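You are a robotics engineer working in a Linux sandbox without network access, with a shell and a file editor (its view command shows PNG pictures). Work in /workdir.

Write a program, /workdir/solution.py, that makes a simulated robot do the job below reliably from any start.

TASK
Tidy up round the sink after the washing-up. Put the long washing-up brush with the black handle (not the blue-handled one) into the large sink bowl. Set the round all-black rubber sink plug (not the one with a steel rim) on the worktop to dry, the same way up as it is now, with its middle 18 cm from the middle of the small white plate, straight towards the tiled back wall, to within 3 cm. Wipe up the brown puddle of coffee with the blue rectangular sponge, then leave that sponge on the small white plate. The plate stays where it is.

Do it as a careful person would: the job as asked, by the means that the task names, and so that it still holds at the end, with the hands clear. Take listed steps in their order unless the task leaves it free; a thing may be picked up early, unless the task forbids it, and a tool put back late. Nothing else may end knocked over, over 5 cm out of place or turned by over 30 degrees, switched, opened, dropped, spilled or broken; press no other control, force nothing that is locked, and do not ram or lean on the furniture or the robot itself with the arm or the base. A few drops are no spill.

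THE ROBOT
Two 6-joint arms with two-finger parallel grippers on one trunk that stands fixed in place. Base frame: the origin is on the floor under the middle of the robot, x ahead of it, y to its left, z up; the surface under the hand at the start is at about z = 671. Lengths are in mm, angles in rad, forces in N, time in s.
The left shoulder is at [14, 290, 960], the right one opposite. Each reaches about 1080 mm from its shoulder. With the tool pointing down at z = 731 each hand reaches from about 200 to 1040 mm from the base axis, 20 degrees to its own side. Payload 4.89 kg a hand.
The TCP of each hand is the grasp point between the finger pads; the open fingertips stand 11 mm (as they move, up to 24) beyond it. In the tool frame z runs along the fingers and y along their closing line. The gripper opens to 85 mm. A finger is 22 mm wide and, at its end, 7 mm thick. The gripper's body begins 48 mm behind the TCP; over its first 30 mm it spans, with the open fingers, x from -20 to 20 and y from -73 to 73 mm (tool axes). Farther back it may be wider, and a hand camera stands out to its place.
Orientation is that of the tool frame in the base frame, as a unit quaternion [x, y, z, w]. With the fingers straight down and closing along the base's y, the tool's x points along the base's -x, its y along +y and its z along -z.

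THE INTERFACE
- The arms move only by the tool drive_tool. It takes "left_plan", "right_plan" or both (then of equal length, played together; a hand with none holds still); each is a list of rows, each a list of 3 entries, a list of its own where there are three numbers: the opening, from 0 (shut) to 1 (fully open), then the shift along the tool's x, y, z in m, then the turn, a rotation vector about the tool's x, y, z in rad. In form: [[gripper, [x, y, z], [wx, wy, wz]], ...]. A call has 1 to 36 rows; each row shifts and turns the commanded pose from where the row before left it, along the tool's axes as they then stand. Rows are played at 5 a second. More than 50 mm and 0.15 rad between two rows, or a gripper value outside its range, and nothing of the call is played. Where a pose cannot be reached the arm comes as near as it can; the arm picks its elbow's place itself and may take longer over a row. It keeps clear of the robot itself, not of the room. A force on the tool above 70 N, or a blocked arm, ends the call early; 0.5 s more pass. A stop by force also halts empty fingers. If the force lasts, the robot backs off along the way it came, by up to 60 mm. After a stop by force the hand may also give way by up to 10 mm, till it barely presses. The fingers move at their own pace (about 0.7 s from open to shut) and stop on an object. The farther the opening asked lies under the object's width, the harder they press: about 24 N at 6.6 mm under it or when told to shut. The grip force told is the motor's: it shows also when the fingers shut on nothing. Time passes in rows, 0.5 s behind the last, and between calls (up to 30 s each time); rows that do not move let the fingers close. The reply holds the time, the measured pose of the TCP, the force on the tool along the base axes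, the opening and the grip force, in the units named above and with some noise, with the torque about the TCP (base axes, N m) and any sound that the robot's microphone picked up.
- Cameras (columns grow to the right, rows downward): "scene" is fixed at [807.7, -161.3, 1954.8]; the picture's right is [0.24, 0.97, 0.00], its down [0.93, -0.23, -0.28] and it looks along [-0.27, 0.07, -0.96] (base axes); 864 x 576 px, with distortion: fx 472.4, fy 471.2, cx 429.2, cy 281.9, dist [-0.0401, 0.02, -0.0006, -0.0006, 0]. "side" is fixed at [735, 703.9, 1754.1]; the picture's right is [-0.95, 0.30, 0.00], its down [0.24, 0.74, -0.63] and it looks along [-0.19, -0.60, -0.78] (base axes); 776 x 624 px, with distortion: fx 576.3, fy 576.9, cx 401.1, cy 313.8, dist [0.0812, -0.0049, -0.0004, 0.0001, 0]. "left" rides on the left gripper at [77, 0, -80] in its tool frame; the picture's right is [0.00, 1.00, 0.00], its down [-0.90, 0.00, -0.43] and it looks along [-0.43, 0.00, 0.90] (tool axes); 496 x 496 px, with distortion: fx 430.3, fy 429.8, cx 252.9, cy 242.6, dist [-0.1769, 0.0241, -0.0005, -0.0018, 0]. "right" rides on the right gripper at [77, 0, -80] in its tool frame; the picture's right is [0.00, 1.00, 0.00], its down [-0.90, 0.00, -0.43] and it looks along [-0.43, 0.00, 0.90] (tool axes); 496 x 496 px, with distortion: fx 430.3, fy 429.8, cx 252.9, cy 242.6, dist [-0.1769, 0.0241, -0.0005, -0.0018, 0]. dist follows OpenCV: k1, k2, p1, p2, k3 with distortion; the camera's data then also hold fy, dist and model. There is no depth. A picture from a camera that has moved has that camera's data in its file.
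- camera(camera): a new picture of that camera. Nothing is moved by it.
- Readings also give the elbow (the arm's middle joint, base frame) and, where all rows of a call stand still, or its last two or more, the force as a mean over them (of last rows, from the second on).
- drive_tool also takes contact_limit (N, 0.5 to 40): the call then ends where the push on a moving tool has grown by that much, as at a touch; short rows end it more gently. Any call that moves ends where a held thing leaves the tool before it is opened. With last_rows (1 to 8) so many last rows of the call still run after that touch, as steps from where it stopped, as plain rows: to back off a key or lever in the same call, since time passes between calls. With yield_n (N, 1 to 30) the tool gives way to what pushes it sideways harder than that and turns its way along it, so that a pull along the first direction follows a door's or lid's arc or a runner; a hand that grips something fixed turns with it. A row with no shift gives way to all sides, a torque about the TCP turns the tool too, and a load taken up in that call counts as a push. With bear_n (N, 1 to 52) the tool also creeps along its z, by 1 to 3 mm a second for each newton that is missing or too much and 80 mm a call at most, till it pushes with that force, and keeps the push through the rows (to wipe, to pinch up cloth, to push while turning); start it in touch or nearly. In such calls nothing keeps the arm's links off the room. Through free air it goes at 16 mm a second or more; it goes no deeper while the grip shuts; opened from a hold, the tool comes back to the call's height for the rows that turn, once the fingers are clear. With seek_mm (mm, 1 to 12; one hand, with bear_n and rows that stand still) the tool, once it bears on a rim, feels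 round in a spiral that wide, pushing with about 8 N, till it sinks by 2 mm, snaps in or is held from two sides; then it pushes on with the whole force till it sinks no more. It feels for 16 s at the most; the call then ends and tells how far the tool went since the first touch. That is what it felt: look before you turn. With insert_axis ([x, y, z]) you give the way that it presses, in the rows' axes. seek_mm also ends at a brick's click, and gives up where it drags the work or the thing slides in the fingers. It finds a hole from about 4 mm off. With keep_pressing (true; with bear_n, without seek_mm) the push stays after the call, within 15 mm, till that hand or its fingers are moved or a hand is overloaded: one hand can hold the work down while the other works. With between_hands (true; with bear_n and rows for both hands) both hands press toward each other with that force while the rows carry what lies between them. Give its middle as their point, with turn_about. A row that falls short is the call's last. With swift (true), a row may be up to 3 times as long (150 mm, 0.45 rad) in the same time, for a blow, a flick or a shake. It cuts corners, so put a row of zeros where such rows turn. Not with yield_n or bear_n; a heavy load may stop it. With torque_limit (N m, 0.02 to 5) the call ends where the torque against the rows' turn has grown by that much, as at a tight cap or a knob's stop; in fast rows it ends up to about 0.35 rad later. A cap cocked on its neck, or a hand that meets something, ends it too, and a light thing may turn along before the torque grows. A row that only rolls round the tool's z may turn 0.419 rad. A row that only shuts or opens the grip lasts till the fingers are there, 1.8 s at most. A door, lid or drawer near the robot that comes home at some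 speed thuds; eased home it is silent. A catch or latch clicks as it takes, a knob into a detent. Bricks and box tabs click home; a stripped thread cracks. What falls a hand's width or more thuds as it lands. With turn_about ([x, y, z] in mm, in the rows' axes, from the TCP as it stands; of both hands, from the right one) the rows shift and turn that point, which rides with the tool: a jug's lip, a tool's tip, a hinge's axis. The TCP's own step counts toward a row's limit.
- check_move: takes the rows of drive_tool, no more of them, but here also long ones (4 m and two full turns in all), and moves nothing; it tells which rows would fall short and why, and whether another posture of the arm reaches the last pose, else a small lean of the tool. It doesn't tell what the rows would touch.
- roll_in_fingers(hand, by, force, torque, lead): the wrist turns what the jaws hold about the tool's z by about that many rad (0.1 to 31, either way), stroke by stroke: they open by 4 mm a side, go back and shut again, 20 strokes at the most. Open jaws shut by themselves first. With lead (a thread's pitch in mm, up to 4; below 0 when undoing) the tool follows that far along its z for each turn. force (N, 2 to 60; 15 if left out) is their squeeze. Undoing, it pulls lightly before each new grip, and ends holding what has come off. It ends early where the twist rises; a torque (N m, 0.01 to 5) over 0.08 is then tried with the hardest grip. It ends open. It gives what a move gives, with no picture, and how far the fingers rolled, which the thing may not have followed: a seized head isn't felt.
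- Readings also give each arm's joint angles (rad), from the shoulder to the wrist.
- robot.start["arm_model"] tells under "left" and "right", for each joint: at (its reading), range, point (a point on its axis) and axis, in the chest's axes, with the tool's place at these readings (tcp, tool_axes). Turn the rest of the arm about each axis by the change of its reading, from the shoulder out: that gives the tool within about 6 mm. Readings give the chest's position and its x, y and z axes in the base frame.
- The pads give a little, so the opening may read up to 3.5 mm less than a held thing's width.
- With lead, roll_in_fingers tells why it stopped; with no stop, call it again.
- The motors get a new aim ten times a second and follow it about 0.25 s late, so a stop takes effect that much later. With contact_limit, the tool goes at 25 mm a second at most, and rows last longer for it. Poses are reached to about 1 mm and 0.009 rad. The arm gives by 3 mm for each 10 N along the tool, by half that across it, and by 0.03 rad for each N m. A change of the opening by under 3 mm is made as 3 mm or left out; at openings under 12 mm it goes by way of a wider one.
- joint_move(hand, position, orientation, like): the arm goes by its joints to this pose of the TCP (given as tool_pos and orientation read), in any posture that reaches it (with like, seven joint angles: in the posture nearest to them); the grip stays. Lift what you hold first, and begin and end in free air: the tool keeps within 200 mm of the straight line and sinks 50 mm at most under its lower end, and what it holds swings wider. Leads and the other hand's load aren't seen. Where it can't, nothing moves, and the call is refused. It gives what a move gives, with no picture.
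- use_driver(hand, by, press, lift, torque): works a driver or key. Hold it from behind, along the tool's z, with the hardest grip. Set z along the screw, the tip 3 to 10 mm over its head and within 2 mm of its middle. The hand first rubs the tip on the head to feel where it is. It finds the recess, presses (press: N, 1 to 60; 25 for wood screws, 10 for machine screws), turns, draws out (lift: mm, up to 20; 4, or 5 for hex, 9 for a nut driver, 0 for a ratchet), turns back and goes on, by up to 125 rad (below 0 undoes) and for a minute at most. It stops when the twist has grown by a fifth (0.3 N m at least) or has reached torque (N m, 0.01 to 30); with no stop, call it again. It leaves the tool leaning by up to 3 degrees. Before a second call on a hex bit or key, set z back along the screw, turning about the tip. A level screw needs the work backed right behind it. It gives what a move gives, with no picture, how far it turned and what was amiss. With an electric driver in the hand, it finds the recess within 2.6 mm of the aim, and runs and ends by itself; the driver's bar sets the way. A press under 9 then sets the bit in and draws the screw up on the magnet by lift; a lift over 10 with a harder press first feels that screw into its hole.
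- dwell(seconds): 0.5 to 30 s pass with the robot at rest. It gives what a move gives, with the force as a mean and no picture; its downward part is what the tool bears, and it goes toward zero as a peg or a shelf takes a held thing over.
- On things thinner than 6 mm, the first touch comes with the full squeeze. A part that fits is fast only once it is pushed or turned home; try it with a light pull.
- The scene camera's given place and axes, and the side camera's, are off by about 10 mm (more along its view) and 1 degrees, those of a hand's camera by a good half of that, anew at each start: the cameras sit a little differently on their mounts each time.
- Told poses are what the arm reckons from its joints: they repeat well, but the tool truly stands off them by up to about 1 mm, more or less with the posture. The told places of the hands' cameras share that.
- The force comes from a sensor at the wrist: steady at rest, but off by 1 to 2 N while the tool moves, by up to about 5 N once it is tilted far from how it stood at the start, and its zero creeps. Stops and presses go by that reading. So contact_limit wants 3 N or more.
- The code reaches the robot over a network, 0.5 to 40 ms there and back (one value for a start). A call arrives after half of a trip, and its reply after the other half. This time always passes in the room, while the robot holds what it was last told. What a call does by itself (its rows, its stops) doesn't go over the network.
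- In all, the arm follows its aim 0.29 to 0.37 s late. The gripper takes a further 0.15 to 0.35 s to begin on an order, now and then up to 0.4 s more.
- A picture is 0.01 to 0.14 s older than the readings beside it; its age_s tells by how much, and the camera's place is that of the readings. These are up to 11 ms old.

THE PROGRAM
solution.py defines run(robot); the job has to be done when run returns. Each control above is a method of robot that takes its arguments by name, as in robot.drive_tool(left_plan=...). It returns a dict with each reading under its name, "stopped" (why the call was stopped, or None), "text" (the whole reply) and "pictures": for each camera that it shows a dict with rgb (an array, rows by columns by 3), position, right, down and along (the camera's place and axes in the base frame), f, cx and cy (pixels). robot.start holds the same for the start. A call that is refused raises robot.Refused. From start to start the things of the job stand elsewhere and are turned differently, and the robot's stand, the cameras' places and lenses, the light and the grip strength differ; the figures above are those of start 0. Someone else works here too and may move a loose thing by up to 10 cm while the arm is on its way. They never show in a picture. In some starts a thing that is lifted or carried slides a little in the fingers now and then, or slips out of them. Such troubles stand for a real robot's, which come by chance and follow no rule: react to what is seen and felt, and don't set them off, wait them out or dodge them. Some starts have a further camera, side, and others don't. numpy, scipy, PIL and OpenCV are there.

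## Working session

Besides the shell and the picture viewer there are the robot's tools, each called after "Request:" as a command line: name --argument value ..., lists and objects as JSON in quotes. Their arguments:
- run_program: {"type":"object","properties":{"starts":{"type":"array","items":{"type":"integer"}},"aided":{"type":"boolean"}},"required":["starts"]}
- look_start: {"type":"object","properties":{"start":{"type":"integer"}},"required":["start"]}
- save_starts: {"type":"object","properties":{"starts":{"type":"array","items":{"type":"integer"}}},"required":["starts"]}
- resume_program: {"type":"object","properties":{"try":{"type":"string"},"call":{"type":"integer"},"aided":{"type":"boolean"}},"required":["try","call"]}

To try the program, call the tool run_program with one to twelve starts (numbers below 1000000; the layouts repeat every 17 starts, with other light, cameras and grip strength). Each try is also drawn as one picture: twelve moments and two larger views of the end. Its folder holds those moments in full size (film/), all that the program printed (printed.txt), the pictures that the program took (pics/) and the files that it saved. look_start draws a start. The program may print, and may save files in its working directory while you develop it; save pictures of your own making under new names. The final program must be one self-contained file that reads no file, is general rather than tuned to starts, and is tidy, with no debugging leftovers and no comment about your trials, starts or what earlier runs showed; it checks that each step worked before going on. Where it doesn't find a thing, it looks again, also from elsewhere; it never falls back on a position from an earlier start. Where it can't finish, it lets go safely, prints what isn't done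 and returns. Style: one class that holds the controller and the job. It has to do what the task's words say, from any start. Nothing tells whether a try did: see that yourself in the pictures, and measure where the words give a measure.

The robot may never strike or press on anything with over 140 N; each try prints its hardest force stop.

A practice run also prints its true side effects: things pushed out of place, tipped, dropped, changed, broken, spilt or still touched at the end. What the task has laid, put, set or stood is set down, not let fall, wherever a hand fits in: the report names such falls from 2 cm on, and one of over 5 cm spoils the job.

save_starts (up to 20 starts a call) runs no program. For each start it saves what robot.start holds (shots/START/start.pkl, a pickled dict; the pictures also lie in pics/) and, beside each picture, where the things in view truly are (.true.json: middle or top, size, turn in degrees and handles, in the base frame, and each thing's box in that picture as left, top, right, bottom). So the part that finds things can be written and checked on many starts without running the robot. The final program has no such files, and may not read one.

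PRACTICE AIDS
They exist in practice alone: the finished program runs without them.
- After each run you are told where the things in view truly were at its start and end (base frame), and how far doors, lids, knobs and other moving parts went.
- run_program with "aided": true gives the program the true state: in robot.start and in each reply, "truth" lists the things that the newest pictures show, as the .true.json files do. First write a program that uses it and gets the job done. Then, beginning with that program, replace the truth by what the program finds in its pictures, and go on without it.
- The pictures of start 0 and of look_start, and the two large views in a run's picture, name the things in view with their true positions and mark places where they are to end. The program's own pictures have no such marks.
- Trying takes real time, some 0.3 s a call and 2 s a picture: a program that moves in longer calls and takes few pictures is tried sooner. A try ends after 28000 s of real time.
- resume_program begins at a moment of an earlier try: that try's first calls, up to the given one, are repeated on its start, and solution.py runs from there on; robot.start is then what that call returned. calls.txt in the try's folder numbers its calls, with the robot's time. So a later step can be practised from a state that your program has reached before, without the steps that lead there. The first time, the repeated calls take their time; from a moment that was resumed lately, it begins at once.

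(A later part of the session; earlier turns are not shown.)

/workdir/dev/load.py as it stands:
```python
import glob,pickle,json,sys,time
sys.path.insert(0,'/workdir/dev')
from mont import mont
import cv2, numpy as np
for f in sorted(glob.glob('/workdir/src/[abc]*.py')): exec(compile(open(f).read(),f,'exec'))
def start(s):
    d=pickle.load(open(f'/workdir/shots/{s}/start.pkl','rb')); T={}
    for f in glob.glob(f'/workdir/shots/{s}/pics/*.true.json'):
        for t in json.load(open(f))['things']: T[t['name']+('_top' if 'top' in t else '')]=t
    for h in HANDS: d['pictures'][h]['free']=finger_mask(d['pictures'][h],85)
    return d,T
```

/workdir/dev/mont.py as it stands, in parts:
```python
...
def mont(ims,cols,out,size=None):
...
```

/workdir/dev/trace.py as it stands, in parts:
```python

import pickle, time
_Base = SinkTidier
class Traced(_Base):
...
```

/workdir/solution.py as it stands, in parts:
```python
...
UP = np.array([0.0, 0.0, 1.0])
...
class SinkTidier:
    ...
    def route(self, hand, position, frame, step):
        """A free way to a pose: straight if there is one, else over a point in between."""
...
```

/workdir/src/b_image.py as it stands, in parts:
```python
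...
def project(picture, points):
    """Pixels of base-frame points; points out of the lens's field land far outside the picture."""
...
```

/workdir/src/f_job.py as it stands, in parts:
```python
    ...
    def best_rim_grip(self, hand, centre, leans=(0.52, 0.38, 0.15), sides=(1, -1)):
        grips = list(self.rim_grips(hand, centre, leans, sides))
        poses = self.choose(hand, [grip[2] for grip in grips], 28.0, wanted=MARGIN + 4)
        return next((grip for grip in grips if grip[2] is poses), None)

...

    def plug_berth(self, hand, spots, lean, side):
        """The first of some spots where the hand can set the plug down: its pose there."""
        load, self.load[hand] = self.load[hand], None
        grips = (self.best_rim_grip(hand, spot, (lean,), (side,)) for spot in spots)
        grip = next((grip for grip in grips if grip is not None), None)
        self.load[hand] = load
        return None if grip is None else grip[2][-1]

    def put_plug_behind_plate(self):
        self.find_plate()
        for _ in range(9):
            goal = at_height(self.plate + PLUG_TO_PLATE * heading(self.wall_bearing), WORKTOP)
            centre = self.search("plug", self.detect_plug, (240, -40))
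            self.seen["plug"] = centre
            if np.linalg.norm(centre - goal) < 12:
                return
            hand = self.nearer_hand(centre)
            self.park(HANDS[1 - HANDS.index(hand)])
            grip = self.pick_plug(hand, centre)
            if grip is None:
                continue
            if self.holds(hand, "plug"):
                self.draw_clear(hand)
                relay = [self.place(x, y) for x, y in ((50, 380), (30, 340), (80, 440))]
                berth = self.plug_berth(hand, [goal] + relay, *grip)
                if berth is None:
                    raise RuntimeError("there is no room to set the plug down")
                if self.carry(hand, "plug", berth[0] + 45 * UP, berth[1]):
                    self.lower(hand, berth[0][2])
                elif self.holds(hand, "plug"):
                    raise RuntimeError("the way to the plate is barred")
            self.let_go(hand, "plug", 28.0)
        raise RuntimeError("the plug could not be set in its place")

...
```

```bash
cd /workdir && sed -n '32,75p' runs/007_start4/printed.txt | cut -c1-260; echo; sed -n '32,62p' runs/007_start6/printed.txt | cut -c1-260; grep -h "mount\|^bowl" runs/007_*/printed.txt
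```

```text
  42.0 r n=16 to [ 784 -210 1182] err [ 0.8 -0.7  0.1] yaw 0 w 85.1 0.0 F [-0.7, -0.5, 0.1] gap 50   
  shot 10 right ['look', 'search']
  46.5 r n=19 to [ 775 -199 1058] err [-0.8 -0.4  0.4] yaw 102 w 85.1 0.0 F [-1.6, -1.1, 0.0] gap 43   
  shot 11 right ['measure_brush', 'pick_brush']
  47.9 r n=3 to [ 828 -186 1036] err [-0.2  0.6 -0.4] yaw 102 w 85.1 0.2 F [-1.1, -0.8, -0.1] gap 32   
  shot 12 right ['measure_brush', 'pick_brush']
  jaws right 36.0 -> 35.9 0.1
  50.7 r n=3 to [ 851 -148  986] err [ 0.1 -0.5  0.3] yaw 102 w 35.9 0.1 F [-1.3, -1.0, -0.1] gap 42   
  shot 13 right ['pick_brush', 'put_brush_in_bowl']
  53.9 r n=12 to [ 874 -141  948] err [0.9 0.3 0.1] yaw 102 w 35.9 0.0 F [-1.1, -1.0, 0.1] gap 19 {'contact_limit': 5}  
  jaws right 0.0 -> 12.3 34.0
  56.8 r n=4 to [ 871 -142  988] err [ 0.2 -0.4  0. ] yaw 102 w 12.7 33.0 F [-1.6, -0.8, -0.7] gap -10   
   TRUTH dish brush [888.0, -138.0, 960.0] -88.0 16 [919.0, 1000.0] t 56.8
  58.6 r n=4 to [ 871 -217 1013] err [-1.   0.6  0.4] yaw 102 w 12.7 33.9 F [-1.2, -1.0, -0.9] gap 18   
   TRUTH dish brush [888.0, -213.0, 985.0] -88.0 16 [945.0, 1025.0] t 58.6
  71.9 r n=58 to [ 565 -264  980] err [ 0.7 -0.1  0.5] yaw -90 w 12.7 34.0 F [0.8, 0.7, 0.2] gap 19   
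   TRUTH dish brush [548.0, -264.0, 952.0] 81.0 17 [910.0, 994.0] t 71.9
  75.0 r n=12 to [ 566 -264  751] err [ 0.2 -1.7  0. ] yaw -89 w 12.3 33.8 F [0.9, 0.6, 0.1] gap 41   
   TRUTH dish brush [549.0, -266.0, 722.0] 83.0 25 [669.0, 775.0] t 75.0
  77.6 r n=21 to [ 566 -264  691] err [ 1.1 -0.7 37.5] yaw -90 w 12.3 33.6 F [0.9, 0.6, 1.2] gap 19 {'contact_limit': 4} STOP stopped in row 10 (right hand): the force on the tool changed by as much as was asked; the commanded pose now  
   TRUTH dish brush [550.0, -265.0, 699.0] 83.0 24 [652.0, 747.0] t 77.6
  78.7 r n=13 to [ 566 -264  691] err [ 0.7 -1.2 37.6] yaw -90 w 12.3 34.1 F [0.8, 0.8, 1.2] gap 20 {'contact_limit': 4} STOP stopped in row 3 (right hand): the force on the tool changed by as much as was asked; the commanded pose now l 
  79.7 r n=13 to [ 566 -264  691] err [ 0.8 -1.2 37.4] yaw -90 w 12.3 34.0 F [1.5, 0.7, 1.3] gap 19 {'contact_limit': 4} STOP stopped in row 2 (right hand): the force on the tool changed by as much as was asked; the commanded pose now l 
  jaws right 45.0 -> 45.2 0.2
  82.5 r n=3 to [ 603 -262  788] err [-0.8  0.  -0. ] yaw -90 w 45.2 0.0 F [0.5, 1.0, 0.8] gap 83   
   TRUTH dish brush [558.0, -266.0, 691.0] 84.0 1 [664.0, 717.0] t 82.5
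  84.4 r n=6 to [ 602 -262  970] err [-0.6 -0.6  0.7] yaw -90 w 45.2 0.1 F [0.8, 0.9, 0.7] gap 15   
  jaws right 85.0 -> 85.1 0.0
  90.6 r n=19 to [ 505 -265 1048] err [-0.2 -0.3 -0.6] yaw 0 w 85.1 0.1 F [0.2, -0.6, -0.2] gap 173   
  shot 14 right ['look', 'search']
Done: put the brush into the large bowl
  92.1 l n=4 to [ 429  376 1194] err [-0.4  0.1  0.1] yaw 0 w 85.1 0.1 F [0.0, 0.6, -0.2] gap 284   
  shot 15 left ['look', 'search']
  93.7 l n=4 to [ 350  430 1240] err [ 0.4 -0.8  0. ] yaw 0 w 85.1 0.0 F [0.5, 0.3, -0.3] gap 329   
  96.0 r n=8 to [ 731 -320 1159] err [-0.3  1.7  1.6] yaw 0 w 85.1 0.0 F [-1.1, -0.7, -0.4] gap 68   
  shot 16 right ['look', 'search']
  100.4 r n=18 to [ 823 -300 1048] err [ 0.2 -1.2 -0.2] yaw 61 w 85.1 0.2 F [-0.6, -0.7, -0.1] gap 21   
  shot 17 right ['pick_plug', 'put_plug_behind_plate']
  jaws right 28.0 -> 27.9 0.1
  105.1 r n=12 to [ 841 -309  973] err [-0.4 -0.  -0.1] yaw 61 w 27.9 0.0 F [-1.3, -1.0, -0.1] gap 29   
  shot 18 right ['pick_plug', 'put_plug_behind_plate']
  107.6 r n=9 to [ 856 -318  942] err [0.1 0.1 0.2] yaw 61 w 27.9 0.1 F [-0.8, -0.7, -0.2] gap 28 {'contact_limit': 5}  
  jaws right 0.0 -> 13.7 33.2
  110.6 r n=4 to [ 851 -315  987] err [0.  0.4 0.1] yaw 61 w 13.7 33.8 F [-0.6, -0.9, -0.8] gap 11   

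  41.1 r n=16 to [ 785 -163 1182] err [ 0.5 -0.4 -0.4] yaw -1 w 85.2 0.1 F [0.0, -0.1, 0.3] gap 36   
  shot 10 right ['look', 'search']
  46.6 r n=24 to [ 775 -149 1058] err [-0.2 -0.4  0.2] yaw 102 w 85.2 0.1 F [-0.2, -0.4, -0.1] gap 29   
  shot 11 right ['measure_brush', 'pick_brush']
  49.5 r n=11 to [ 828 -136 1036] err [ 0.5  0.2 -0.1] yaw 102 w 85.2 0.1 F [-0.1, -0.5, -0.3] gap 32   
  shot 12 right ['measure_brush', 'pick_brush']
  jaws right 36.0 -> 36.4 0.0
  52.1 r n=3 to [851 -98 986] err [-0.6 -0.1 -0.2] yaw 102 w 36.4 0.0 F [0.1, -0.8, -0.4] gap 44   
  shot 13 right ['pick_brush', 'put_brush_in_bowl']
  55.1 r n=12 to [874 -91 948] err [0.5 0.  0.1] yaw 102 w 36.4 0.1 F [-0.2, -0.4, 0.3] gap 20 {'contact_limit': 5}  
  jaws right 0.0 -> 12.4 32.8
  57.9 r n=4 to [871 -92 988] err [-0.1 -0.1  0. ] yaw 102 w 12.4 32.4 F [-0.2, -0.3, -1.3] gap -12   
   TRUTH dish brush [881.0, -89.0, 978.0] -91.0 3 [948.0, 1007.0] t 57.9
  59.6 r n=4 to [ 871 -167 1013] err [-0.8 -0.4  0. ] yaw 102 w 12.4 33.3 F [-0.3, -0.6, -0.9] gap 17   
   TRUTH dish brush [880.0, -164.0, 1003.0] -91.0 3 [973.0, 1033.0] t 59.6
  69.0 r n=38 to [ 565 -212  980] err [0.1 0.6 0.3] yaw -76 w 12.4 32.8 F [1.1, 0.9, -0.2] gap 38   
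   TRUTH dish brush [555.0, -215.0, 970.0] 91.0 3 [940.0, 1001.0] t 69.0
  71.9 r n=12 to [ 565 -211  751] err [ 0.6  0.6 -0.7] yaw -76 w 12.4 32.6 F [0.7, 0.8, -0.1] gap 41   
   TRUTH dish brush [555.0, -214.0, 740.0] 91.0 3 [710.0, 771.0] t 71.9
  76.2 r n=20 to [ 565 -211  691] err [ 0.2 -0.3 10.6] yaw -76 w 12.4 32.8 F [0.9, 0.8, -0.1] gap -8 {'contact_limit': 4} STOP stopped in row 19 (right hand): the force on the tool changed by as much as was asked; the commanded pose now  
   TRUTH dish brush [555.0, -215.0, 692.0] 90.0 2 [664.0, 720.0] t 76.2
  jaws right 45.0 -> 45.2 0.1
  78.8 r n=3 to [ 599 -199  761] err [ 0.3 -0.3 -0.3] yaw -76 w 45.2 0.0 F [0.7, 0.7, 0.0] gap 68   
  80.6 r n=6 to [ 599 -200  970] err [-0.7  0.2  0.1] yaw -76 w 45.2 0.0 F [1.2, 0.7, 0.1] gap 50   
  jaws right 85.0 -> 85.2 0.1
  86.0 r n=17 to [ 504 -211 1048] err [0.  0.8 0.5] yaw -1 w 85.2 0.1 F [0.5, 0.4, 0.0] gap 160   
  shot 14 right ['look', 'search']
Done: put the brush into the large bowl
  87.5 l n=4 to [ 434  429 1194] err [ 0.1 -0.4 -0.3] yaw -1 w 85.2 0.0 F [0.3, -0.3, -0.2] gap 283   
  shot 15 left ['look', 'search']
  88.9 l n=4 to [ 350  430 1240] err [-0.6  0.7 -0.1] yaw 0 w 85.2 0.1 F [-0.2, -0.3, 0.2] gap 330   
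left mount [-4.8 -2.9  5.4] [-0.36 -0.1  -0.27] top 909.9
right mount [ 5.3 -5.3  6.8] [0.13 0.03 0.22] top 908.5
bowl [ 579.  -263.7    0. ] -0.04
left mount [-0.7  0.1  7.8] [-0.35  0.23 -0.2 ] top 910.8
right mount [-3.1 -0.4  6. ] [-0.72  0.01 -0.49] top 910.2
bowl [ 581.3 -313.6    0. ] -0.17
left mount [-1.4  0.9  4.6] [ 0.47 -0.11  0.39] top 910.0
right mount [ 2.2 -4.  -2.3] [ 0.09 -0.03  0.43] top 910.2
bowl [ 629.9 -264.3    0. ] -0.1
left mount [-2.6  2.6 -8.4] [ 0.39 -0.37  0.09] top 910.6
right mount [-3.  -0.2  6.5] [-0.22  0.38 -0.19] top 911.2
bowl [ 630.2 -264.1    0. ] -0.19
left mount [ -3.1   7.4 -12.7] [-0.19 -0.5   0.2 ] top 910.2
right mount [-0.2 -0.2 -5.4] [-0.    0.42 -0.23] top 909.7
bowl [ 629.5 -212.7    0. ] -0.6
left mount [ 8.  -1.2  1.3] [-0.28 -0.17  0.22] top 910.8
right mount [-0.1 -1.1 -8.4] [ 0.26 -0.04  0.15] top 910.1
bowl [ 630.3 -264.1    0. ] 0.14
```

```bash
cd /workdir && python - <<'E'
import re
s=open('dev/trace.py').read()
s=s.replace("import pickle, time\n","import pickle, time, builtins\n_log=open('trace.txt','w')\ndef print(*a):\n    builtins.print(*a,file=_log,flush=True)\n    if str(a[0]).startswith(('Stopped','Not done')): builtins.print(*a)\n")
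open('dev/trace.py','w').write(s)
s=open('src/f_job.py').read()
old=s[s.index("    def plug_berth("):s.index("    def put_plug_behind_plate")]
new='''    def plug_berth(self, hand, spots, lean, side):
        """The first of some spots where the hand can set the plug down: its pose there."""
        for spot in spots:
            load, self.load[hand] = self.load[hand], None
            grip = self.best_rim_grip(hand, spot, (lean,), (side,))
            self.load[hand] = load
            if grip is not None:
                position, frame = grip[2][-1]
                if self.route(hand, position + 45 * UP, frame, 30.0) is not None:
                    return position, frame
        return None

'''
s=s.replace(old,new); open('src/f_job.py','w').write(s)
E
cat src/*.py dev/trace.py dev/aided.py > solution.py
```

```text
(no output)
```

Request:
run_program --starts '[8,9,10,11,12,13,14,15]' --aided true

```text
start 8: the program ran to its end; ended at 180 s after 96 calls; force stops 0; side effects: none; picture: runs/008_start8/film.png
truly, at the start (base frame, mm): dish brush middle [883.0, -188.0, 937.0], turned -90.0 degrees; large sink bowl top [550.0, -316.0, 667.0], turned -90.0 degrees; rubber stopper middle [895.0, -389.0, 924.0], turned -90.0 degrees; left worktop top [550.0, 320.0, 910.0], turned -90.0 degrees; blue sponge middle [380.0, 0.0, 923.0]; side plate top [476.0, 397.0, 916.0], turned -90.0 degrees; side plate middle [476.0, 397.0, 920.0], turned -90.0 degrees; tap spout middle [765.0, -543.0, 1259.0], turned to 0.0 degrees (shut -42.0, open 42.0); lid middle [814.0, -36.0, 1039.0], turned -50.0 degrees
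truly, at the end (base frame, mm): dish brush middle [554.0, -314.0, 691.0], turned 77.0 degrees; large sink bowl top [550.0, -316.0, 667.0], turned -90.0 degrees; rubber stopper middle [658.0, 397.0, 924.0], turned -4.0 degrees; left worktop top [550.0, 320.0, 910.0], turned -90.0 degrees; blue sponge middle [479.0, 398.0, 929.0]; side plate top [476.0, 397.0, 916.0], turned -90.0 degrees; side plate middle [476.0, 397.0, 920.0], turned -90.0 degrees; tap spout middle [765.0, -543.0, 1259.0], turned to 0.0 degrees (shut -42.0, open 42.0)
truly, parts that move: tap spout turns from -42 (shut) to 42 (open) degrees: 0 at the start, 0 to 0 on the way, 0 at the end; top drawer slides from 0 (shut) to 477 (open) mm: 0 at the start, 0 to 0 on the way, 0 at the end; tap lever turns from 0 (shut) to 28 (open) degrees: 0 at the start, 0 to 0 on the way, 0 at the end; tap heat control turns from 0 (shut) to 60 (open) degrees: 0 at the start, 0 to 0 on the way, 0 at the end; second drawer slides from 0 (shut) to 477 (open) mm: 0 at the start, 0 to 0 on the way, 0 at the end

start 9: the program ran to its end; ended at 207 s after 109 calls; force stops 0; side effects: none; picture: runs/008_start9/film.png
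truly, at the start (base frame, mm): dish brush middle [883.0, -188.0, 937.0], turned -90.0 degrees; large sink bowl top [550.0, -316.0, 667.0], turned -90.0 degrees; rubber stopper middle [895.0, -389.0, 924.0], turned -90.0 degrees; left worktop top [550.0, 320.0, 910.0], turned -90.0 degrees; blue sponge middle [380.0, 0.0, 923.0]; side plate top [414.0, 442.0, 916.0], turned -90.0 degrees; side plate middle [414.0, 442.0, 920.0], turned -90.0 degrees; lid middle [814.0, -36.0, 1039.0], turned -50.0 degrees
truly, at the end (base frame, mm): dish brush middle [555.0, -314.0, 691.0], turned 76.0 degrees; large sink bowl top [550.0, -316.0, 667.0], turned -90.0 degrees; rubber stopper middle [599.0, 442.0, 924.0], turned 4.0 degrees; left worktop top [550.0, 320.0, 910.0], turned -90.0 degrees; blue sponge middle [413.0, 442.0, 929.0]; side plate top [414.0, 442.0, 916.0], turned -90.0 degrees; side plate middle [414.0, 442.0, 920.0], turned -90.0 degrees; tap spout middle [765.0, -543.0, 1259.0], turned to 0.0 degrees (shut -42.0, open 42.0)
truly, parts that move: tap spout turns from -42 (shut) to 42 (open) degrees: 0 at the start, 0 to 0 on the way, 0 at the end; tap lever turns from 0 (shut) to 28 (open) degrees: 0 at the start, 0 to 0 on the way, 0 at the end; tap heat control turns from 0 (shut) to 60 (open) degrees: 0 at the start, 0 to 0 on the way, 0 at the end

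start 10: the program ran to its end; ended at 179 s after 95 calls; force stops 0; side effects: none; picture: runs/008_start10/film.png
truly, at the start (base frame, mm): dish brush middle [883.0, -188.0, 937.0], turned -90.0 degrees; large sink bowl top [550.0, -316.0, 667.0], turned -90.0 degrees; rubber stopper middle [895.0, -389.0, 924.0], turned -90.0 degrees; left worktop top [550.0, 320.0, 910.0], turned -90.0 degrees; blue sponge middle [380.0, 0.0, 923.0]; side plate top [410.0, 229.0, 916.0], turned -90.0 degrees; side plate middle [410.0, 229.0, 920.0], turned -90.0 degrees; tap spout middle [765.0, -543.0, 1259.0], turned to 0.0 degrees (shut -42.0, open 42.0); lid middle [814.0, -36.0, 1039.0], turned -50.0 degrees; rinse aid bottle middle [814.0, -36.0, 977.0], turned -50.0 degrees; top drawer middle [563.0, 282.0, 780.0], slid to 0.0 (shut 0.0, open 477.0); tap lever middle [844.0, -594.0, 1027.0], turned to 0.0 degrees (shut 0.0, open 28.0); tap heat control middle [845.0, -588.0, 997.0], turned to 0.0 degrees (shut 0.0, open 60.0); straw brush middle [907.0, -177.0, 913.0], turned -87.0 degrees
truly, at the end (base frame, mm): dish brush middle [554.0, -313.0, 691.0], turned 76.0 degrees; large sink bowl top [550.0, -316.0, 667.0], turned -90.0 degrees; rubber stopper middle [591.0, 229.0, 924.0], turned -7.0 degrees; left worktop top [550.0, 320.0, 910.0], turned -90.0 degrees; blue sponge middle [410.0, 227.0, 929.0]; side plate top [410.0, 229.0, 916.0], turned -90.0 degrees; side plate middle [410.0, 229.0, 920.0], turned -90.0 degrees; tap spout middle [765.0, -543.0, 1259.0], turned to 0.0 degrees (shut -42.0, open 42.0)
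truly, parts that move: tap spout turns from -42 (shut) to 42 (open) degrees: 0 at the start, 0 to 0 on the way, 0 at the end; top drawer slides from 0 (shut) to 477 (open) mm: 0 at the start, 0 to 0 on the way, 0 at the end; tap lever turns from 0 (shut) to 28 (open) degrees: 0 at the start, 0 to 0 on the way, 0 at the end; tap heat control turns from 0 (shut) to 60 (open) degrees: 0 at the start, 0 to 0 on the way, 0 at the end; second drawer slides from 0 (shut) to 477 (open) mm: 0 at the start, 0 to 0 on the way, 0 at the end

start 11: the program ran to its end; ended at 180 s after 96 calls; force stops 0; side effects: none; picture: runs/008_start11/film.png
truly, at the start (base frame, mm): dish brush middle [883.0, -188.0, 937.0], turned -90.0 degrees; large sink bowl top [550.0, -316.0, 667.0], turned -90.0 degrees; rubber stopper middle [895.0, -389.0, 924.0], turned -90.0 degrees; left worktop top [550.0, 320.0, 910.0], turned -90.0 degrees; blue sponge middle [380.0, 0.0, 923.0]; side plate top [431.0, 458.0, 916.0], turned -90.0 degrees; lid middle [814.0, -36.0, 1039.0], turned -50.0 degrees; rinse aid bottle middle [814.0, -36.0, 977.0], turned -50.0 degrees; side plate middle [431.0, 458.0, 920.0], turned -90.0 degrees; brush dish middle [871.0, -70.0, 922.0], turned -90.0 degrees; top drawer middle [563.0, 282.0, 780.0], slid to 0.0 (shut 0.0, open 477.0); straw brush middle [907.0, -176.0, 913.0], turned -87.0 degrees; tap spout middle [765.0, -542.0, 1259.0], turned to 0.0 degrees (shut -42.0, open 42.0)
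truly, at the end (base frame, mm): dish brush middle [557.0, -313.0, 691.0], turned 77.0 degrees; large sink bowl top [550.0, -316.0, 667.0], turned -90.0 degrees; rubber stopper middle [612.0, 459.0, 924.0], turned -1.0 degrees; left worktop top [550.0, 320.0, 910.0], turned -90.0 degrees; blue sponge middle [432.0, 458.0, 929.0]; side plate top [431.0, 458.0, 916.0], turned -90.0 degrees; side plate middle [431.0, 458.0, 920.0], turned -90.0 degrees; tap spout middle [765.0, -542.0, 1259.0], turned to 0.0 degrees (shut -42.0, open 42.0)
truly, parts that move: top drawer slides from 0 (shut) to 477 (open) mm: 0 at the start, 0 to 0 on the way, 0 at the end; tap spout turns from -42 (shut) to 42 (open) degrees: 0 at the start, 0 to 0 on the way, 0 at the end; tap lever turns from 0 (shut) to 28 (open) degrees: 0 at the start, 0 to 0 on the way, 0 at the end; tap heat control turns from 0 (shut) to 60 (open) degrees: 0 at the start, 0 to 0 on the way, 0 at the end; second drawer slides from 0 (shut) to 477 (open) mm: 0 at the start, 0 to 0 on the way, 0 at the end

start 12: the program ran to its end; ended at 187 s after 96 calls; force stops 0; side effects: none; picture: runs/008_start12/film.png
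truly, at the start (base frame, mm): dish brush middle [933.0, -138.0, 937.0], turned -90.0 degrees; large sink bowl top [600.0, -266.0, 667.0], turned -90.0 degrees; rubber stopper middle [945.0, -339.0, 924.0], turned -90.0 degrees; left worktop top [600.0, 370.0, 910.0], turned -90.0 degrees; blue sponge middle [430.0, 50.0, 923.0]; side plate top [509.0, 419.0, 916.0], turned -90.0 degrees; side plate middle [509.0, 419.0, 920.0], turned -90.0 degrees; lid middle [864.0, 14.0, 1039.0], turned -50.0 degrees; tap spout middle [815.0, -493.0, 1259.0], turned to 0.0 degrees (shut -42.0, open 42.0); rinse aid bottle middle [864.0, 14.0, 977.0], turned -50.0 degrees
truly, at the end (base frame, mm): dish brush middle [607.0, -263.0, 691.0], turned 78.0 degrees; large sink bowl top [600.0, -266.0, 667.0], turned -90.0 degrees; rubber stopper middle [687.0, 421.0, 924.0], turned -15.0 degrees; left worktop top [600.0, 370.0, 910.0], turned -90.0 degrees; blue sponge middle [509.0, 418.0, 929.0]; side plate top [509.0, 419.0, 916.0], turned -90.0 degrees; side plate middle [509.0, 419.0, 920.0], turned -90.0 degrees
truly, parts that move: tap spout turns from -42 (shut) to 42 (open) degrees: 0 at the start, 0 to 0 on the way, 0 at the end; tap lever turns from 0 (shut) to 28 (open) degrees: 0 at the start, 0 to 0 on the way, 0 at the end; tap heat control turns from 0 (shut) to 60 (open) degrees: 0 at the start, 0 to 0 on the way, 0 at the end

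start 13: the program ran to its end; ended at 211 s after 110 calls; force stops 0; side effects: none; picture: runs/008_start13/film.png
truly, at the start (base frame, mm): dish brush middle [883.0, -138.0, 937.0], turned -90.0 degrees; large sink bowl top [550.0, -266.0, 667.0], turned -90.0 degrees; rubber stopper middle [895.0, -339.0, 924.0], turned -90.0 degrees; left worktop top [550.0, 370.0, 910.0], turned -90.0 degrees; blue sponge middle [380.0, 50.0, 923.0]; side plate top [512.0, 487.0, 916.0], turned -90.0 degrees; side plate middle [512.0, 487.0, 920.0], turned -90.0 degrees; lid middle [814.0, 14.0, 1039.0], turned -50.0 degrees; rinse aid bottle middle [814.0, 14.0, 977.0], turned -50.0 degrees
truly, at the end (base frame, mm): dish brush middle [555.0, -265.0, 691.0], turned 79.0 degrees; large sink bowl top [550.0, -266.0, 667.0], turned -90.0 degrees; rubber stopper middle [693.0, 488.0, 924.0], turned 10.0 degrees; left worktop top [550.0, 370.0, 910.0], turned -90.0 degrees; blue sponge middle [512.0, 486.0, 929.0]; side plate top [512.0, 487.0, 916.0], turned -90.0 degrees; side plate middle [512.0, 487.0, 920.0], turned -90.0 degrees; tap spout middle [765.0, -492.0, 1259.0], turned to 0.0 degrees (shut -42.0, open 42.0)
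truly, parts that move: tap spout turns from -42 (shut) to 42 (open) degrees: 0 at the start, 0 to 0 on the way, 0 at the end; tap lever turns from 0 (shut) to 28 (open) degrees: 0 at the start, 0 to 0 on the way, 0 at the end; tap heat control turns from 0 (shut) to 60 (open) degrees: 0 at the start, 0 to 0 on the way, 0 at the end

start 14: the program ran to its end; ended at 185 s after 95 calls; force stops 0; side effects: none; picture: runs/008_start14/film.png
truly, at the start (base frame, mm): dish brush middle [883.0, -188.0, 937.0], turned -90.0 degrees; large sink bowl top [550.0, -316.0, 667.0], turned -90.0 degrees; rubber stopper middle [895.0, -389.0, 924.0], turned -90.0 degrees; left worktop top [550.0, 320.0, 910.0], turned -90.0 degrees; blue sponge middle [380.0, 0.0, 923.0]; side plate top [420.0, 282.0, 916.0], turned -90.0 degrees; side plate middle [420.0, 282.0, 920.0], turned -90.0 degrees; lid middle [814.0, -36.0, 1039.0], turned -50.0 degrees; rinse aid bottle middle [814.0, -36.0, 977.0], turned -50.0 degrees
truly, at the end (base frame, mm): dish brush middle [557.0, -313.0, 691.0], turned 76.0 degrees; large sink bowl top [550.0, -316.0, 667.0], turned -90.0 degrees; rubber stopper middle [600.0, 283.0, 924.0], turned -5.0 degrees; left worktop top [550.0, 320.0, 910.0], turned -90.0 degrees; blue sponge middle [420.0, 280.0, 929.0]; side plate top [420.0, 282.0, 916.0], turned -90.0 degrees; side plate middle [420.0, 282.0, 920.0], turned -90.0 degrees; tap spout middle [765.0, -543.0, 1259.0], turned to 0.0 degrees (shut -42.0, open 42.0)
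truly, parts that move: tap spout turns from -42 (shut) to 42 (open) degrees: 0 at the start, 0 to 0 on the way, 0 at the end; tap lever turns from 0 (shut) to 28 (open) degrees: 0 at the start, 0 to 0 on the way, 0 at the end; tap heat control turns from 0 (shut) to 60 (open) degrees: 0 at the start, 0 to 0 on the way, 0 at the end; left sink cupboard door turns from 0 (shut) to 108 (open) degrees: 0 at the start, 0 to 0 on the way, 0 at the end; second drawer slides from 0 (shut) to 477 (open) mm: 0 at the start, 0 to 0 on the way, 0 at the end

start 15: the program ran to its end; ended at 213 s after 110 calls; force stops 0; side effects: none; picture: runs/008_start15/film.png
truly, at the start (base frame, mm): dish brush middle [883.0, -88.0, 937.0], turned -90.0 degrees; large sink bowl top [550.0, -216.0, 667.0], turned -90.0 degrees; rubber stopper middle [895.0, -289.0, 924.0], turned -90.0 degrees; left worktop top [550.0, 420.0, 910.0], turned -90.0 degrees; blue sponge middle [380.0, 100.0, 923.0]; side plate top [508.0, 480.0, 916.0], turned -90.0 degrees; side plate middle [508.0, 480.0, 920.0], turned -90.0 degrees; lid middle [814.0, 64.0, 1039.0], turned -50.0 degrees; tap spout middle [765.0, -442.0, 1259.0], turned to 0.0 degrees (shut -42.0, open 42.0)
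truly, at the end (base frame, mm): dish brush middle [558.0, -215.0, 690.0], turned 91.0 degrees; large sink bowl top [550.0, -216.0, 667.0], turned -90.0 degrees; rubber stopper middle [689.0, 479.0, 924.0], turned 23.0 degrees; left worktop top [550.0, 420.0, 910.0], turned -90.0 degrees; blue sponge middle [507.0, 478.0, 929.0]; side plate top [508.0, 480.0, 916.0], turned -90.0 degrees; side plate middle [508.0, 480.0, 920.0], turned -90.0 degrees; tap spout middle [765.0, -442.0, 1259.0], turned to 0.0 degrees (shut -42.0, open 42.0)
truly, parts that move: tap spout turns from -42 (shut) to 42 (open) degrees: 0 at the start, 0 to 0 on the way, 0 at the end; top drawer slides from 0 (shut) to 477 (open) mm: 0 at the start, 0 to 0 on the way, 0 at the end; tap lever turns from 0 (shut) to 28 (open) degrees: 0 at the start, 0 to 0 on the way, 0 at the end; tap heat control turns from 0 (shut) to 60 (open) degrees: 0 at the start, 0 to 0 on the way, 0 at the end; left sink cupboard door turns from 0 (shut) to 108 (open) degrees: 0 at the start, 0 to 0 on the way, 0 at the end; second drawer slides from 0 (shut) to 477 (open) mm: 0 at the start, 0 to 0 on the way, 0 at the end
```

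```bash
cd /workdir && cat > dev/brief.py <<'E'
import sys,re,glob
for d in sys.argv[1:]:
    f=glob.glob(d+'/trace.txt') or glob.glob(d+'/printed.txt')
    L=open(f[0]).read().splitlines()
    print('==',d)
    out=[]
    for l in L:
        m=re.match(r"\s+TRUTH (.*?) \[(.*?)\] (\S+) (\S+) (.*) t ([\d.]+)",l)
        if m and float(m[6])>20 and m[1] in ('dish brush','rubber stopper'): out.append(f"{m[1][0]}({m[2].replace('.0','').replace(' ','')})^{m[4]}")
        elif m and float(m[6])>20 and m[1]!='blue sponge': out.append(l.strip()[6:60])
        elif l.startswith(('Stopped','Not')): out.append(l)
    print(' '.join(out))
E
python dev/brief.py runs/007_* runs/008_*
```

```text
== runs/007_start2
d(831,-139,978)^3 d(832,-214,1003)^3 d(503,-265,968)^3 d(503,-265,741)^3 d(504,-265,692)^2 r(841,-338,970)^0 r(776,-301,994)^0 r(613,317,972)^1 r(613,317,925)^2
== runs/007_start3
d(832,-189,978)^2 d(831,-264,1002)^3 d(505,-313,969)^3 d(505,-313,741)^3 d(505,-313,692)^2 r(840,-386,969)^0 r(775,-349,994)^0 r(709,400,970)^1 r(709,401,925)^2
== runs/007_start4
d(888,-138,960)^16 d(888,-213,985)^16 d(548,-264,952)^17 d(549,-266,722)^25 d(550,-265,699)^24 d(558,-266,691)^1 r(891,-336,971)^3 r(825,-299,996)^3 Stopped: the way to the plate is barred. Not done: set the plug behind the plate; wipe up the coffee; leave the sponge on the plate r(391,-332,1174)^26
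== runs/007_start5
d(880,-139,977)^2 d(880,-214,1002)^2 d(555,-265,969)^3 d(555,-266,740)^5 d(554,-265,693)^5 r(890,-336,972)^4 r(825,-298,997)^4 r(553,124,924)^0 r(547,127,972)^4 r(636,437,973)^4 r(635,437,926)^4
== runs/007_start6
d(881,-89,978)^3 d(880,-164,1003)^3 d(555,-215,970)^3 d(555,-214,740)^3 d(555,-215,692)^2 r(890,-286,970)^2 r(818,-267,995)^2 r(684,167,970)^2 r(684,167,925)^2 r(679,169,969)^1 r(669,558,970)^1 r(671,558,925)^1
== runs/007_start7
d(881,-140,978)^3 d(881,-214,1002)^3 d(556,-266,969)^3 d(555,-265,741)^3 d(555,-266,692)^2 r(889,-335,958)^14 r(824,-298,983)^14 r(584,391,956)^14 r(584,392,930)^13 r(586,394,925)^2
== runs/008_start10
d(880,-189,977)^2 d(880,-264,1002)^2 d(553,-314,968)^3 d(553,-314,741)^3 d(553,-313,692)^2 r(890,-386,970)^2 r(818,-367,996)^2 r(590,229,970)^2 r(590,229,925)^2
== runs/008_start11
d(881,-190,977)^2 d(881,-264,1002)^2 d(554,-314,969)^3 d(554,-313,741)^3 d(555,-313,692)^2 r(891,-386,970)^0 r(827,-349,995)^0 r(612,459,965)^0 r(612,459,924)^1
== runs/008_start12
d(930,-140,978)^2 d(930,-214,1003)^2 d(606,-264,969)^9 d(606,-264,740)^9 d(606,-263,694)^8 r(941,-336,970)^3 r(876,-299,995)^3 r(688,420,972)^5 r(688,420,926)^5
== runs/008_start13
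d(881,-139,977)^2 d(880,-214,1003)^2 d(555,-265,967)^12 d(556,-266,740)^12 d(556,-265,698)^10 d(555,-265,691)^2 r(890,-337,970)^0 r(825,-301,995)^0 r(679,118,972)^4 r(679,119,926)^4 r(673,121,969)^0 r(693,488,971)^1 r(693,487,925)^2
== runs/008_start14
d(880,-190,978)^2 d(880,-265,1003)^2 d(556,-314,970)^4 d(556,-314,741)^4 d(556,-313,692)^2 r(890,-386,970)^0 r(817,-367,995)^0 r(600,283,971)^2 r(600,283,925)^3
== runs/008_start15
d(881,-89,977)^2 d(881,-164,1003)^2 d(555,-216,970)^3 d(554,-217,740)^3 d(555,-215,691)^2 r(890,-285,970)^1 r(825,-248,995)^1 r(680,167,970)^1 r(681,167,925)^1 r(674,170,962)^10 r(687,479,962)^9 r(689,480,925)^1
== runs/008_start8
d(881,-189,978)^2 d(880,-264,1003)^2 d(553,-314,969)^3 d(554,-315,740)^3 d(553,-314,692)^2 r(890,-386,969)^0 r(818,-367,994)^0 r(657,397,969)^1 r(657,397,925)^3
== runs/008_start9
d(883,-188,977)^3 d(864,-261,1002)^3 d(554,-314,969)^3 d(554,-314,740)^3 d(554,-314,692)^2 r(891,-386,972)^4 r(818,-366,997)^4 r(598,442,968)^4 r(599,442,926)^4
```

```bash
cd /workdir && cat dev/mont.py && cat >> dev/load.py <<'E'
def shots(run):
    out=[]
    for i,p in enumerate(pickle.load(open(f'/workdir/runs/{run}/shots.pkl','rb'))):
        p['rgb']=cv2.imdecode(p['rgb'],cv2.IMREAD_UNCHANGED); p['free']=cv2.imdecode(p['free'],cv2.IMREAD_UNCHANGED); p['id']=f'{run}#{i}'; out.append(p)
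    return out
def runs(pat='0*'): 
    import os
    return [os.path.basename(os.path.dirname(f)) for f in sorted(glob.glob(f'/workdir/runs/{pat}/shots.pkl')) if int(os.path.basename(os.path.dirname(f))[:3])>=6]
E
cat > /tmp/v.py <<'E'
exec(open('/workdir/dev/load.py').read())
S=shots('008_start9')
ims=[]
for i,p in enumerate(S[10:]):
    im=p['rgb'].copy(); cv2.putText(im,f"{i+10} {p['why'][0]}",(5,25),0,0.9,(255,0,255),2); ims.append(im)
mont(ims,5,'/workdir/dev/m0.png',(320,320))
E
python /tmp/v.py
```

```text
import sys,pickle,cv2,numpy as np
def mont(ims,cols,out,size=None):
    ims=[np.ascontiguousarray(i) for i in ims]
    if size: ims=[cv2.resize(i,(int(i.shape[1]*size/i.shape[0]),size),interpolation=cv2.INTER_AREA if size<i.shape[0] else cv2.INTER_CUBIC) for i in ims]
    h=max(i.shape[0] for i in ims);w=max(i.shape[1] for i in ims)
    W=np.zeros((h*((len(ims)+cols-1)//cols),w*cols,3),np.uint8)
    for k,i in enumerate(ims):
        if i.ndim==2: i=np.dstack([i]*3)
        W[(k//cols)*h:(k//cols)*h+i.shape[0],(k%cols)*w:(k%cols)*w+i.shape[1]]=i
        cv2.putText(W,str(k),((k%cols)*w+5,(k//cols)*h+20),0,.7,(255,0,0),2)
    cv2.imwrite(out,W[...,::-1])Traceback (most recent call last):
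  File "/tmp/v.py", line 6, in <module>
    mont(ims,5,'/workdir/dev/m0.png',(320,320))
    ~~~~^^^^^^^^^^^^^^^^^^^^^^^^^^^^^^^^^^^^^^^
  File "/workdir/dev/mont.py", line 4, in mont
    if size: ims=[cv2.resize(i,(int(i.shape[1]*size/i.shape[0]),size),interpolation=cv2.INTER_AREA if size<i.shape[0] else cv2.INTER_CUBIC) for i in ims]
                                    ~~~~~~~~~~~~~~~^~~~~~~~~~~
TypeError: unsupported operand type(s) for /: 'tuple' and 'int'
```

```bash
cd /workdir && sed -i 's/(320,320)/320/; s/(5,25)/(45,25)/' /tmp/v.py && python /tmp/v.py
```

```text
(no output)
```

View /workdir/dev/m0.png

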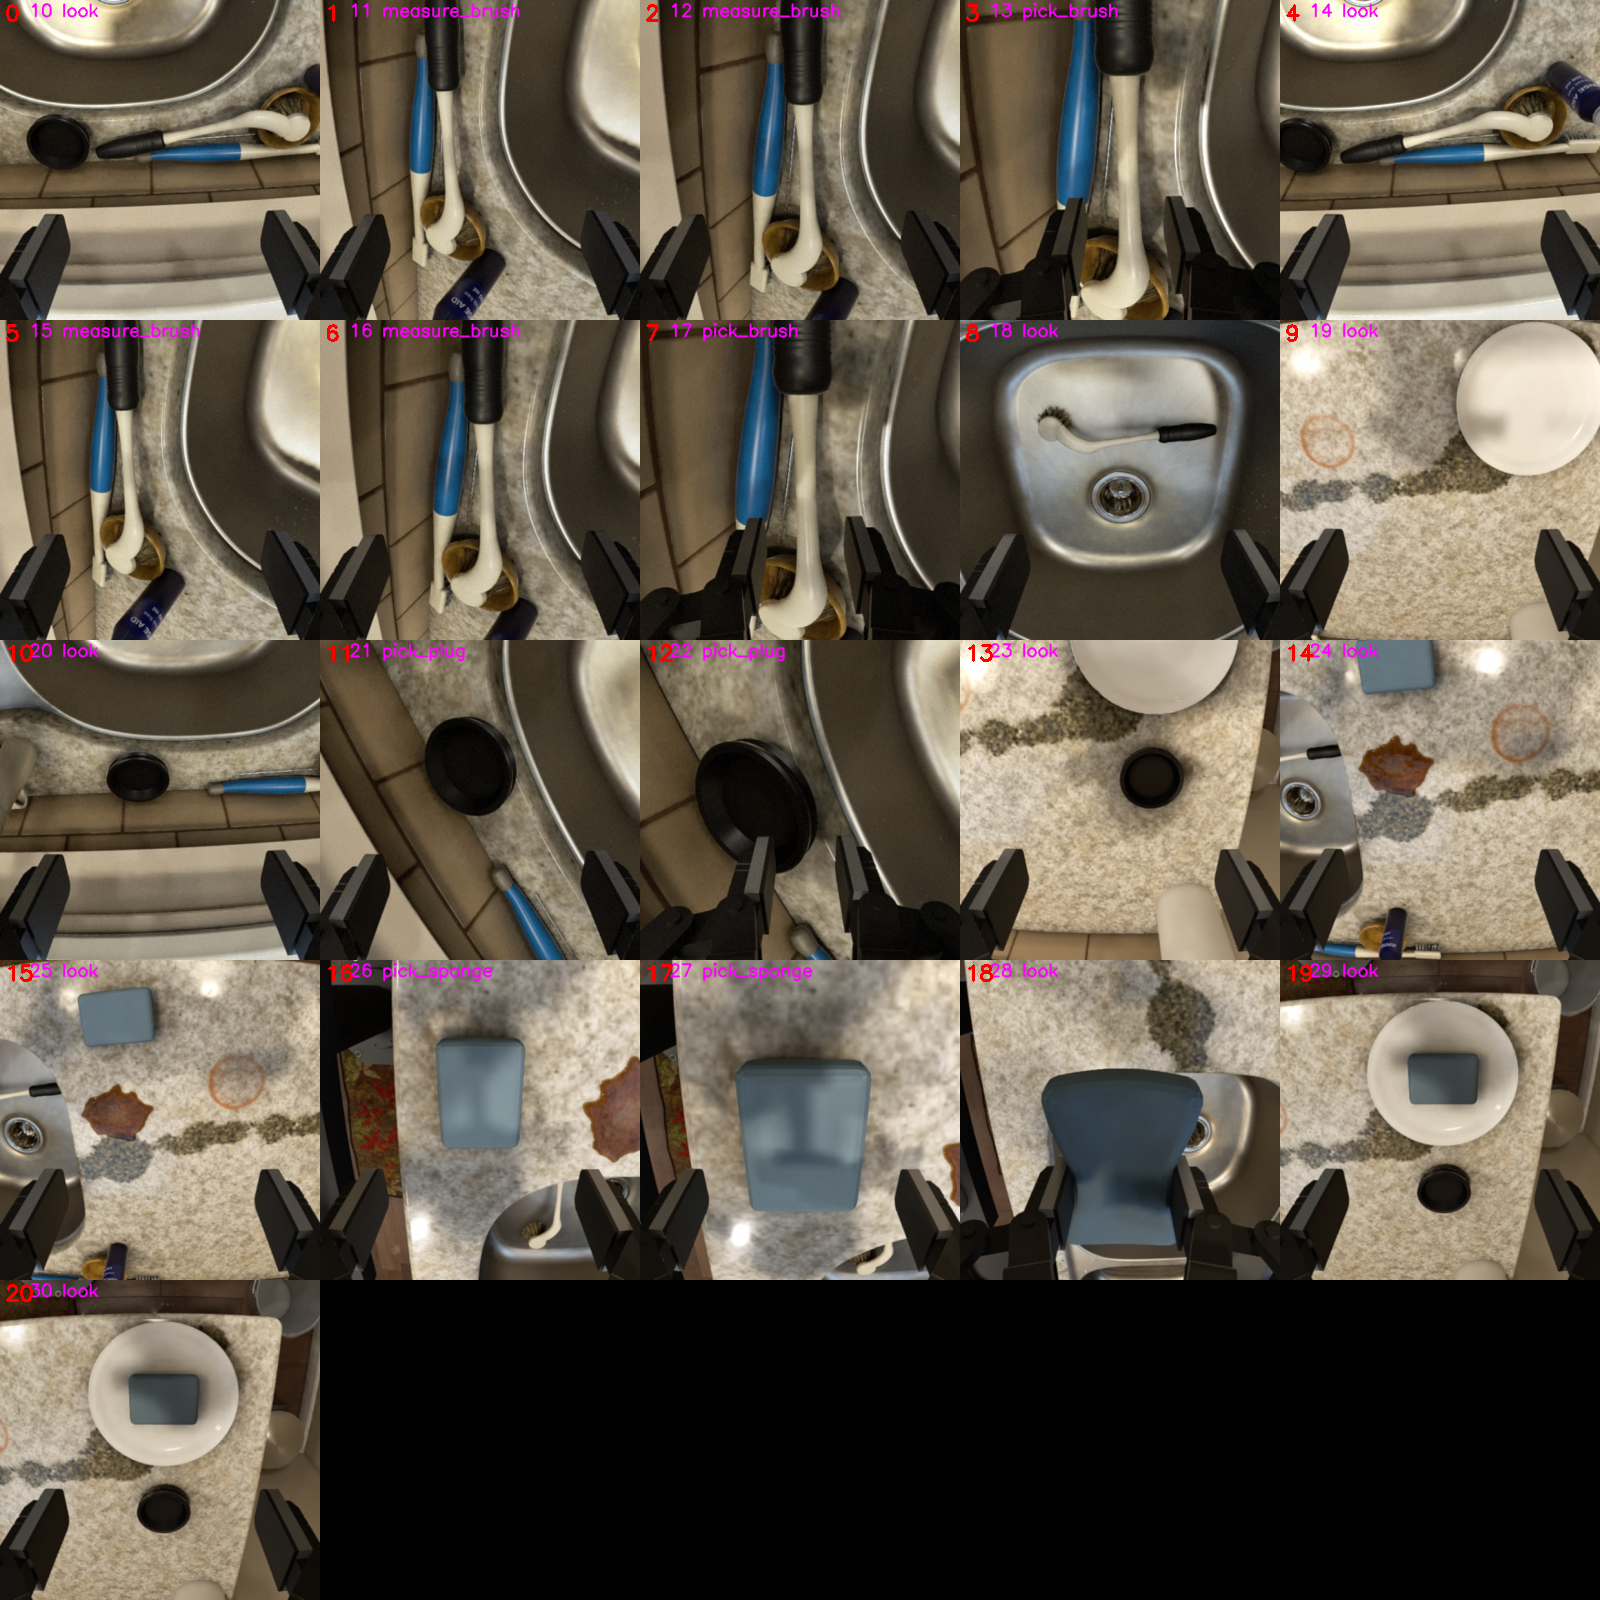

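```bash
cd /workdir && sed -n '30,62p' runs/008_start9/trace.txt | cut -c1-250; grep -c "" runs/008_*/trace.txt; grep -h "STOP" runs/00[78]_*/*.txt | grep -v "contact_limit': 4" | cut -c1-250
```

```text
  shot 9 right ['look', 'survey']
bowl [ 629.2 -314.9    0. ] -0.29
  42.1 r n=16 to [ 783 -258 1182] err [ 0.2  0.5 -0.2] yaw 0 w 85.2 0.0 F [0.2, 0.2, -0.3] gap 64   
  shot 10 right ['look', 'search']
  46.7 r n=19 to [ 775 -249 1058] err [ 0.5 -0.5  0.1] yaw 102 w 85.2 0.0 F [0.8, 0.2, -0.5] gap 55   
  shot 11 right ['measure_brush', 'pick_brush']
  48.0 r n=3 to [ 828 -236 1036] err [ 0.3  0.3 -0.2] yaw 102 w 85.2 0.1 F [-0.2, 0.3, -0.4] gap 31   
  shot 12 right ['measure_brush', 'pick_brush']
  jaws right 36.0 -> 36.4 0.2
  50.9 r n=3 to [ 851 -198  986] err [-0.  -0.2  0.2] yaw 102 w 36.4 0.0 F [0.2, 0.0, -0.4] gap 42   
  shot 13 right ['pick_brush', 'put_brush_in_bowl']
  54.0 r n=12 to [ 874 -191  948] err [-0.   0.  -0.3] yaw 102 w 36.4 0.2 F [0.0, 0.4, -0.5] gap 20 {'contact_limit': 5}  
  jaws right 0.0 -> 12.4 32.7
  57.2 r n=4 to [ 870 -192  988] err [-0.4 -0.3  0.5] yaw 102 w 0.0 24.5 F [0.2, 0.6, -1.0] gap -11  STOP stopped in row 4 (right hand): the held thing left the tool; the commanded pose is now the measured one 
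  jaws right 45.0 -> 45.2 0.0
  jaws right 85.0 -> 85.2 0.1
  64.7 r n=19 to [ 784 -207 1182] err [ 0.   0.5 -0.1] yaw 0 w 85.2 0.0 F [0.4, 0.0, -0.7] gap 99   
  shot 14 right ['look', 'search']
  69.3 r n=19 to [ 779 -250 1058] err [-0.  -0.3  0. ] yaw 103 w 85.2 0.1 F [0.3, 1.2, -0.4] gap 51   
  shot 15 right ['measure_brush', 'pick_brush']
  70.7 r n=3 to [ 831 -236 1036] err [0.3 0.2 0.1] yaw 103 w 85.2 0.1 F [0.1, 0.1, -0.2] gap 29   
  shot 16 right ['measure_brush', 'pick_brush']
  jaws right 36.0 -> 36.4 0.0
  73.7 r n=3 to [ 854 -197  986] err [-0.7  0.  -0.1] yaw 103 w 36.4 0.0 F [-0.2, 0.2, -0.1] gap 40   
  shot 17 right ['pick_brush', 'put_brush_in_bowl']
  76.9 r n=12 to [ 876 -190  948] err [0.8 0.4 0.3] yaw 103 w 36.4 0.0 F [-0.3, 0.5, 0.1] gap 16 {'contact_limit': 5}  
  jaws right 0.0 -> 12.4 32.8
  79.7 r n=4 to [ 873 -191  988] err [-0.3 -0.3 -0.3] yaw 103 w 12.4 32.9 F [0.1, 0.9, -1.2] gap -12   
   TRUTH dish brush [883.0, -188.0, 977.0] -90.0 3 [948.0, 1007.0] t 79.7
  81.5 r n=4 to [ 853 -264 1013] err [ 0.4  0.1 -0.4] yaw 103 w 12.4 32.3 F [0.8, 0.8, -2.0] gap 22   
   TRUTH dish brush [864.0, -261.0, 1002.0] -90.0 3 [973.0, 1032.0] t 81.5
  92.6 r n=48 to [ 564 -315  980] err [ 0.6  0.  -0.1] yaw -90 w 12.4 32.7 F [0.5, 0.1, 1.1] gap 30   
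   TRUTH dish brush [554.0, -314.0, 969.0] 77.0 3 [939.0, 999.0] t 92.6
runs/008_start10/trace.txt:130
runs/008_start11/trace.txt:132
runs/008_start12/trace.txt:132
runs/008_start13/trace.txt:149
runs/008_start14/trace.txt:130
runs/008_start15/trace.txt:148
runs/008_start8/trace.txt:132
runs/008_start9/trace.txt:144
  116.3 r n=33 to [611 401 987] err [ -27.2 -235.8   28.5] yaw 146 w 0.0 32.6 F [1.6, 0.3, 0.0] gap 62  STOP stopped in row 20 (right hand): the held thing left the tool; the commanded pose is now the measured one 
  57.2 r n=4 to [ 870 -192  988] err [-0.4 -0.3  0.5] yaw 102 w 0.0 24.5 F [0.2, 0.6, -1.0] gap -11  STOP stopped in row 4 (right hand): the held thing left the tool; the commanded pose is now the measured one 
```

```bash
cd /workdir && cat > /tmp/v.py <<'E'
exec(open('/workdir/dev/load.py').read())
ims=[]
for r in runs():
    S=shots(r)
    for p in S:
        t=next((t for t in p['truth'] if t['name']=='rubber stopper' and 'centre' in t),None)
        if t is None or p['why'][0]!='pick_plug' : continue
        c=np.array(t['centre']); u=project(p,c); d=np.linalg.norm(c-p['position']); h=int(60*p['f']/d)
        im=cv2.getRectSubPix(p['rgb'],(2*h,2*h),tuple(map(float,u)))
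        im=(255*(im/255.)**0.5).astype(np.uint8)
        ims.append(im)
print(len(ims))
mont(ims[:30],6,'/workdir/dev/m0.png',260)
E
python /tmp/v.py
```

```text
38
```

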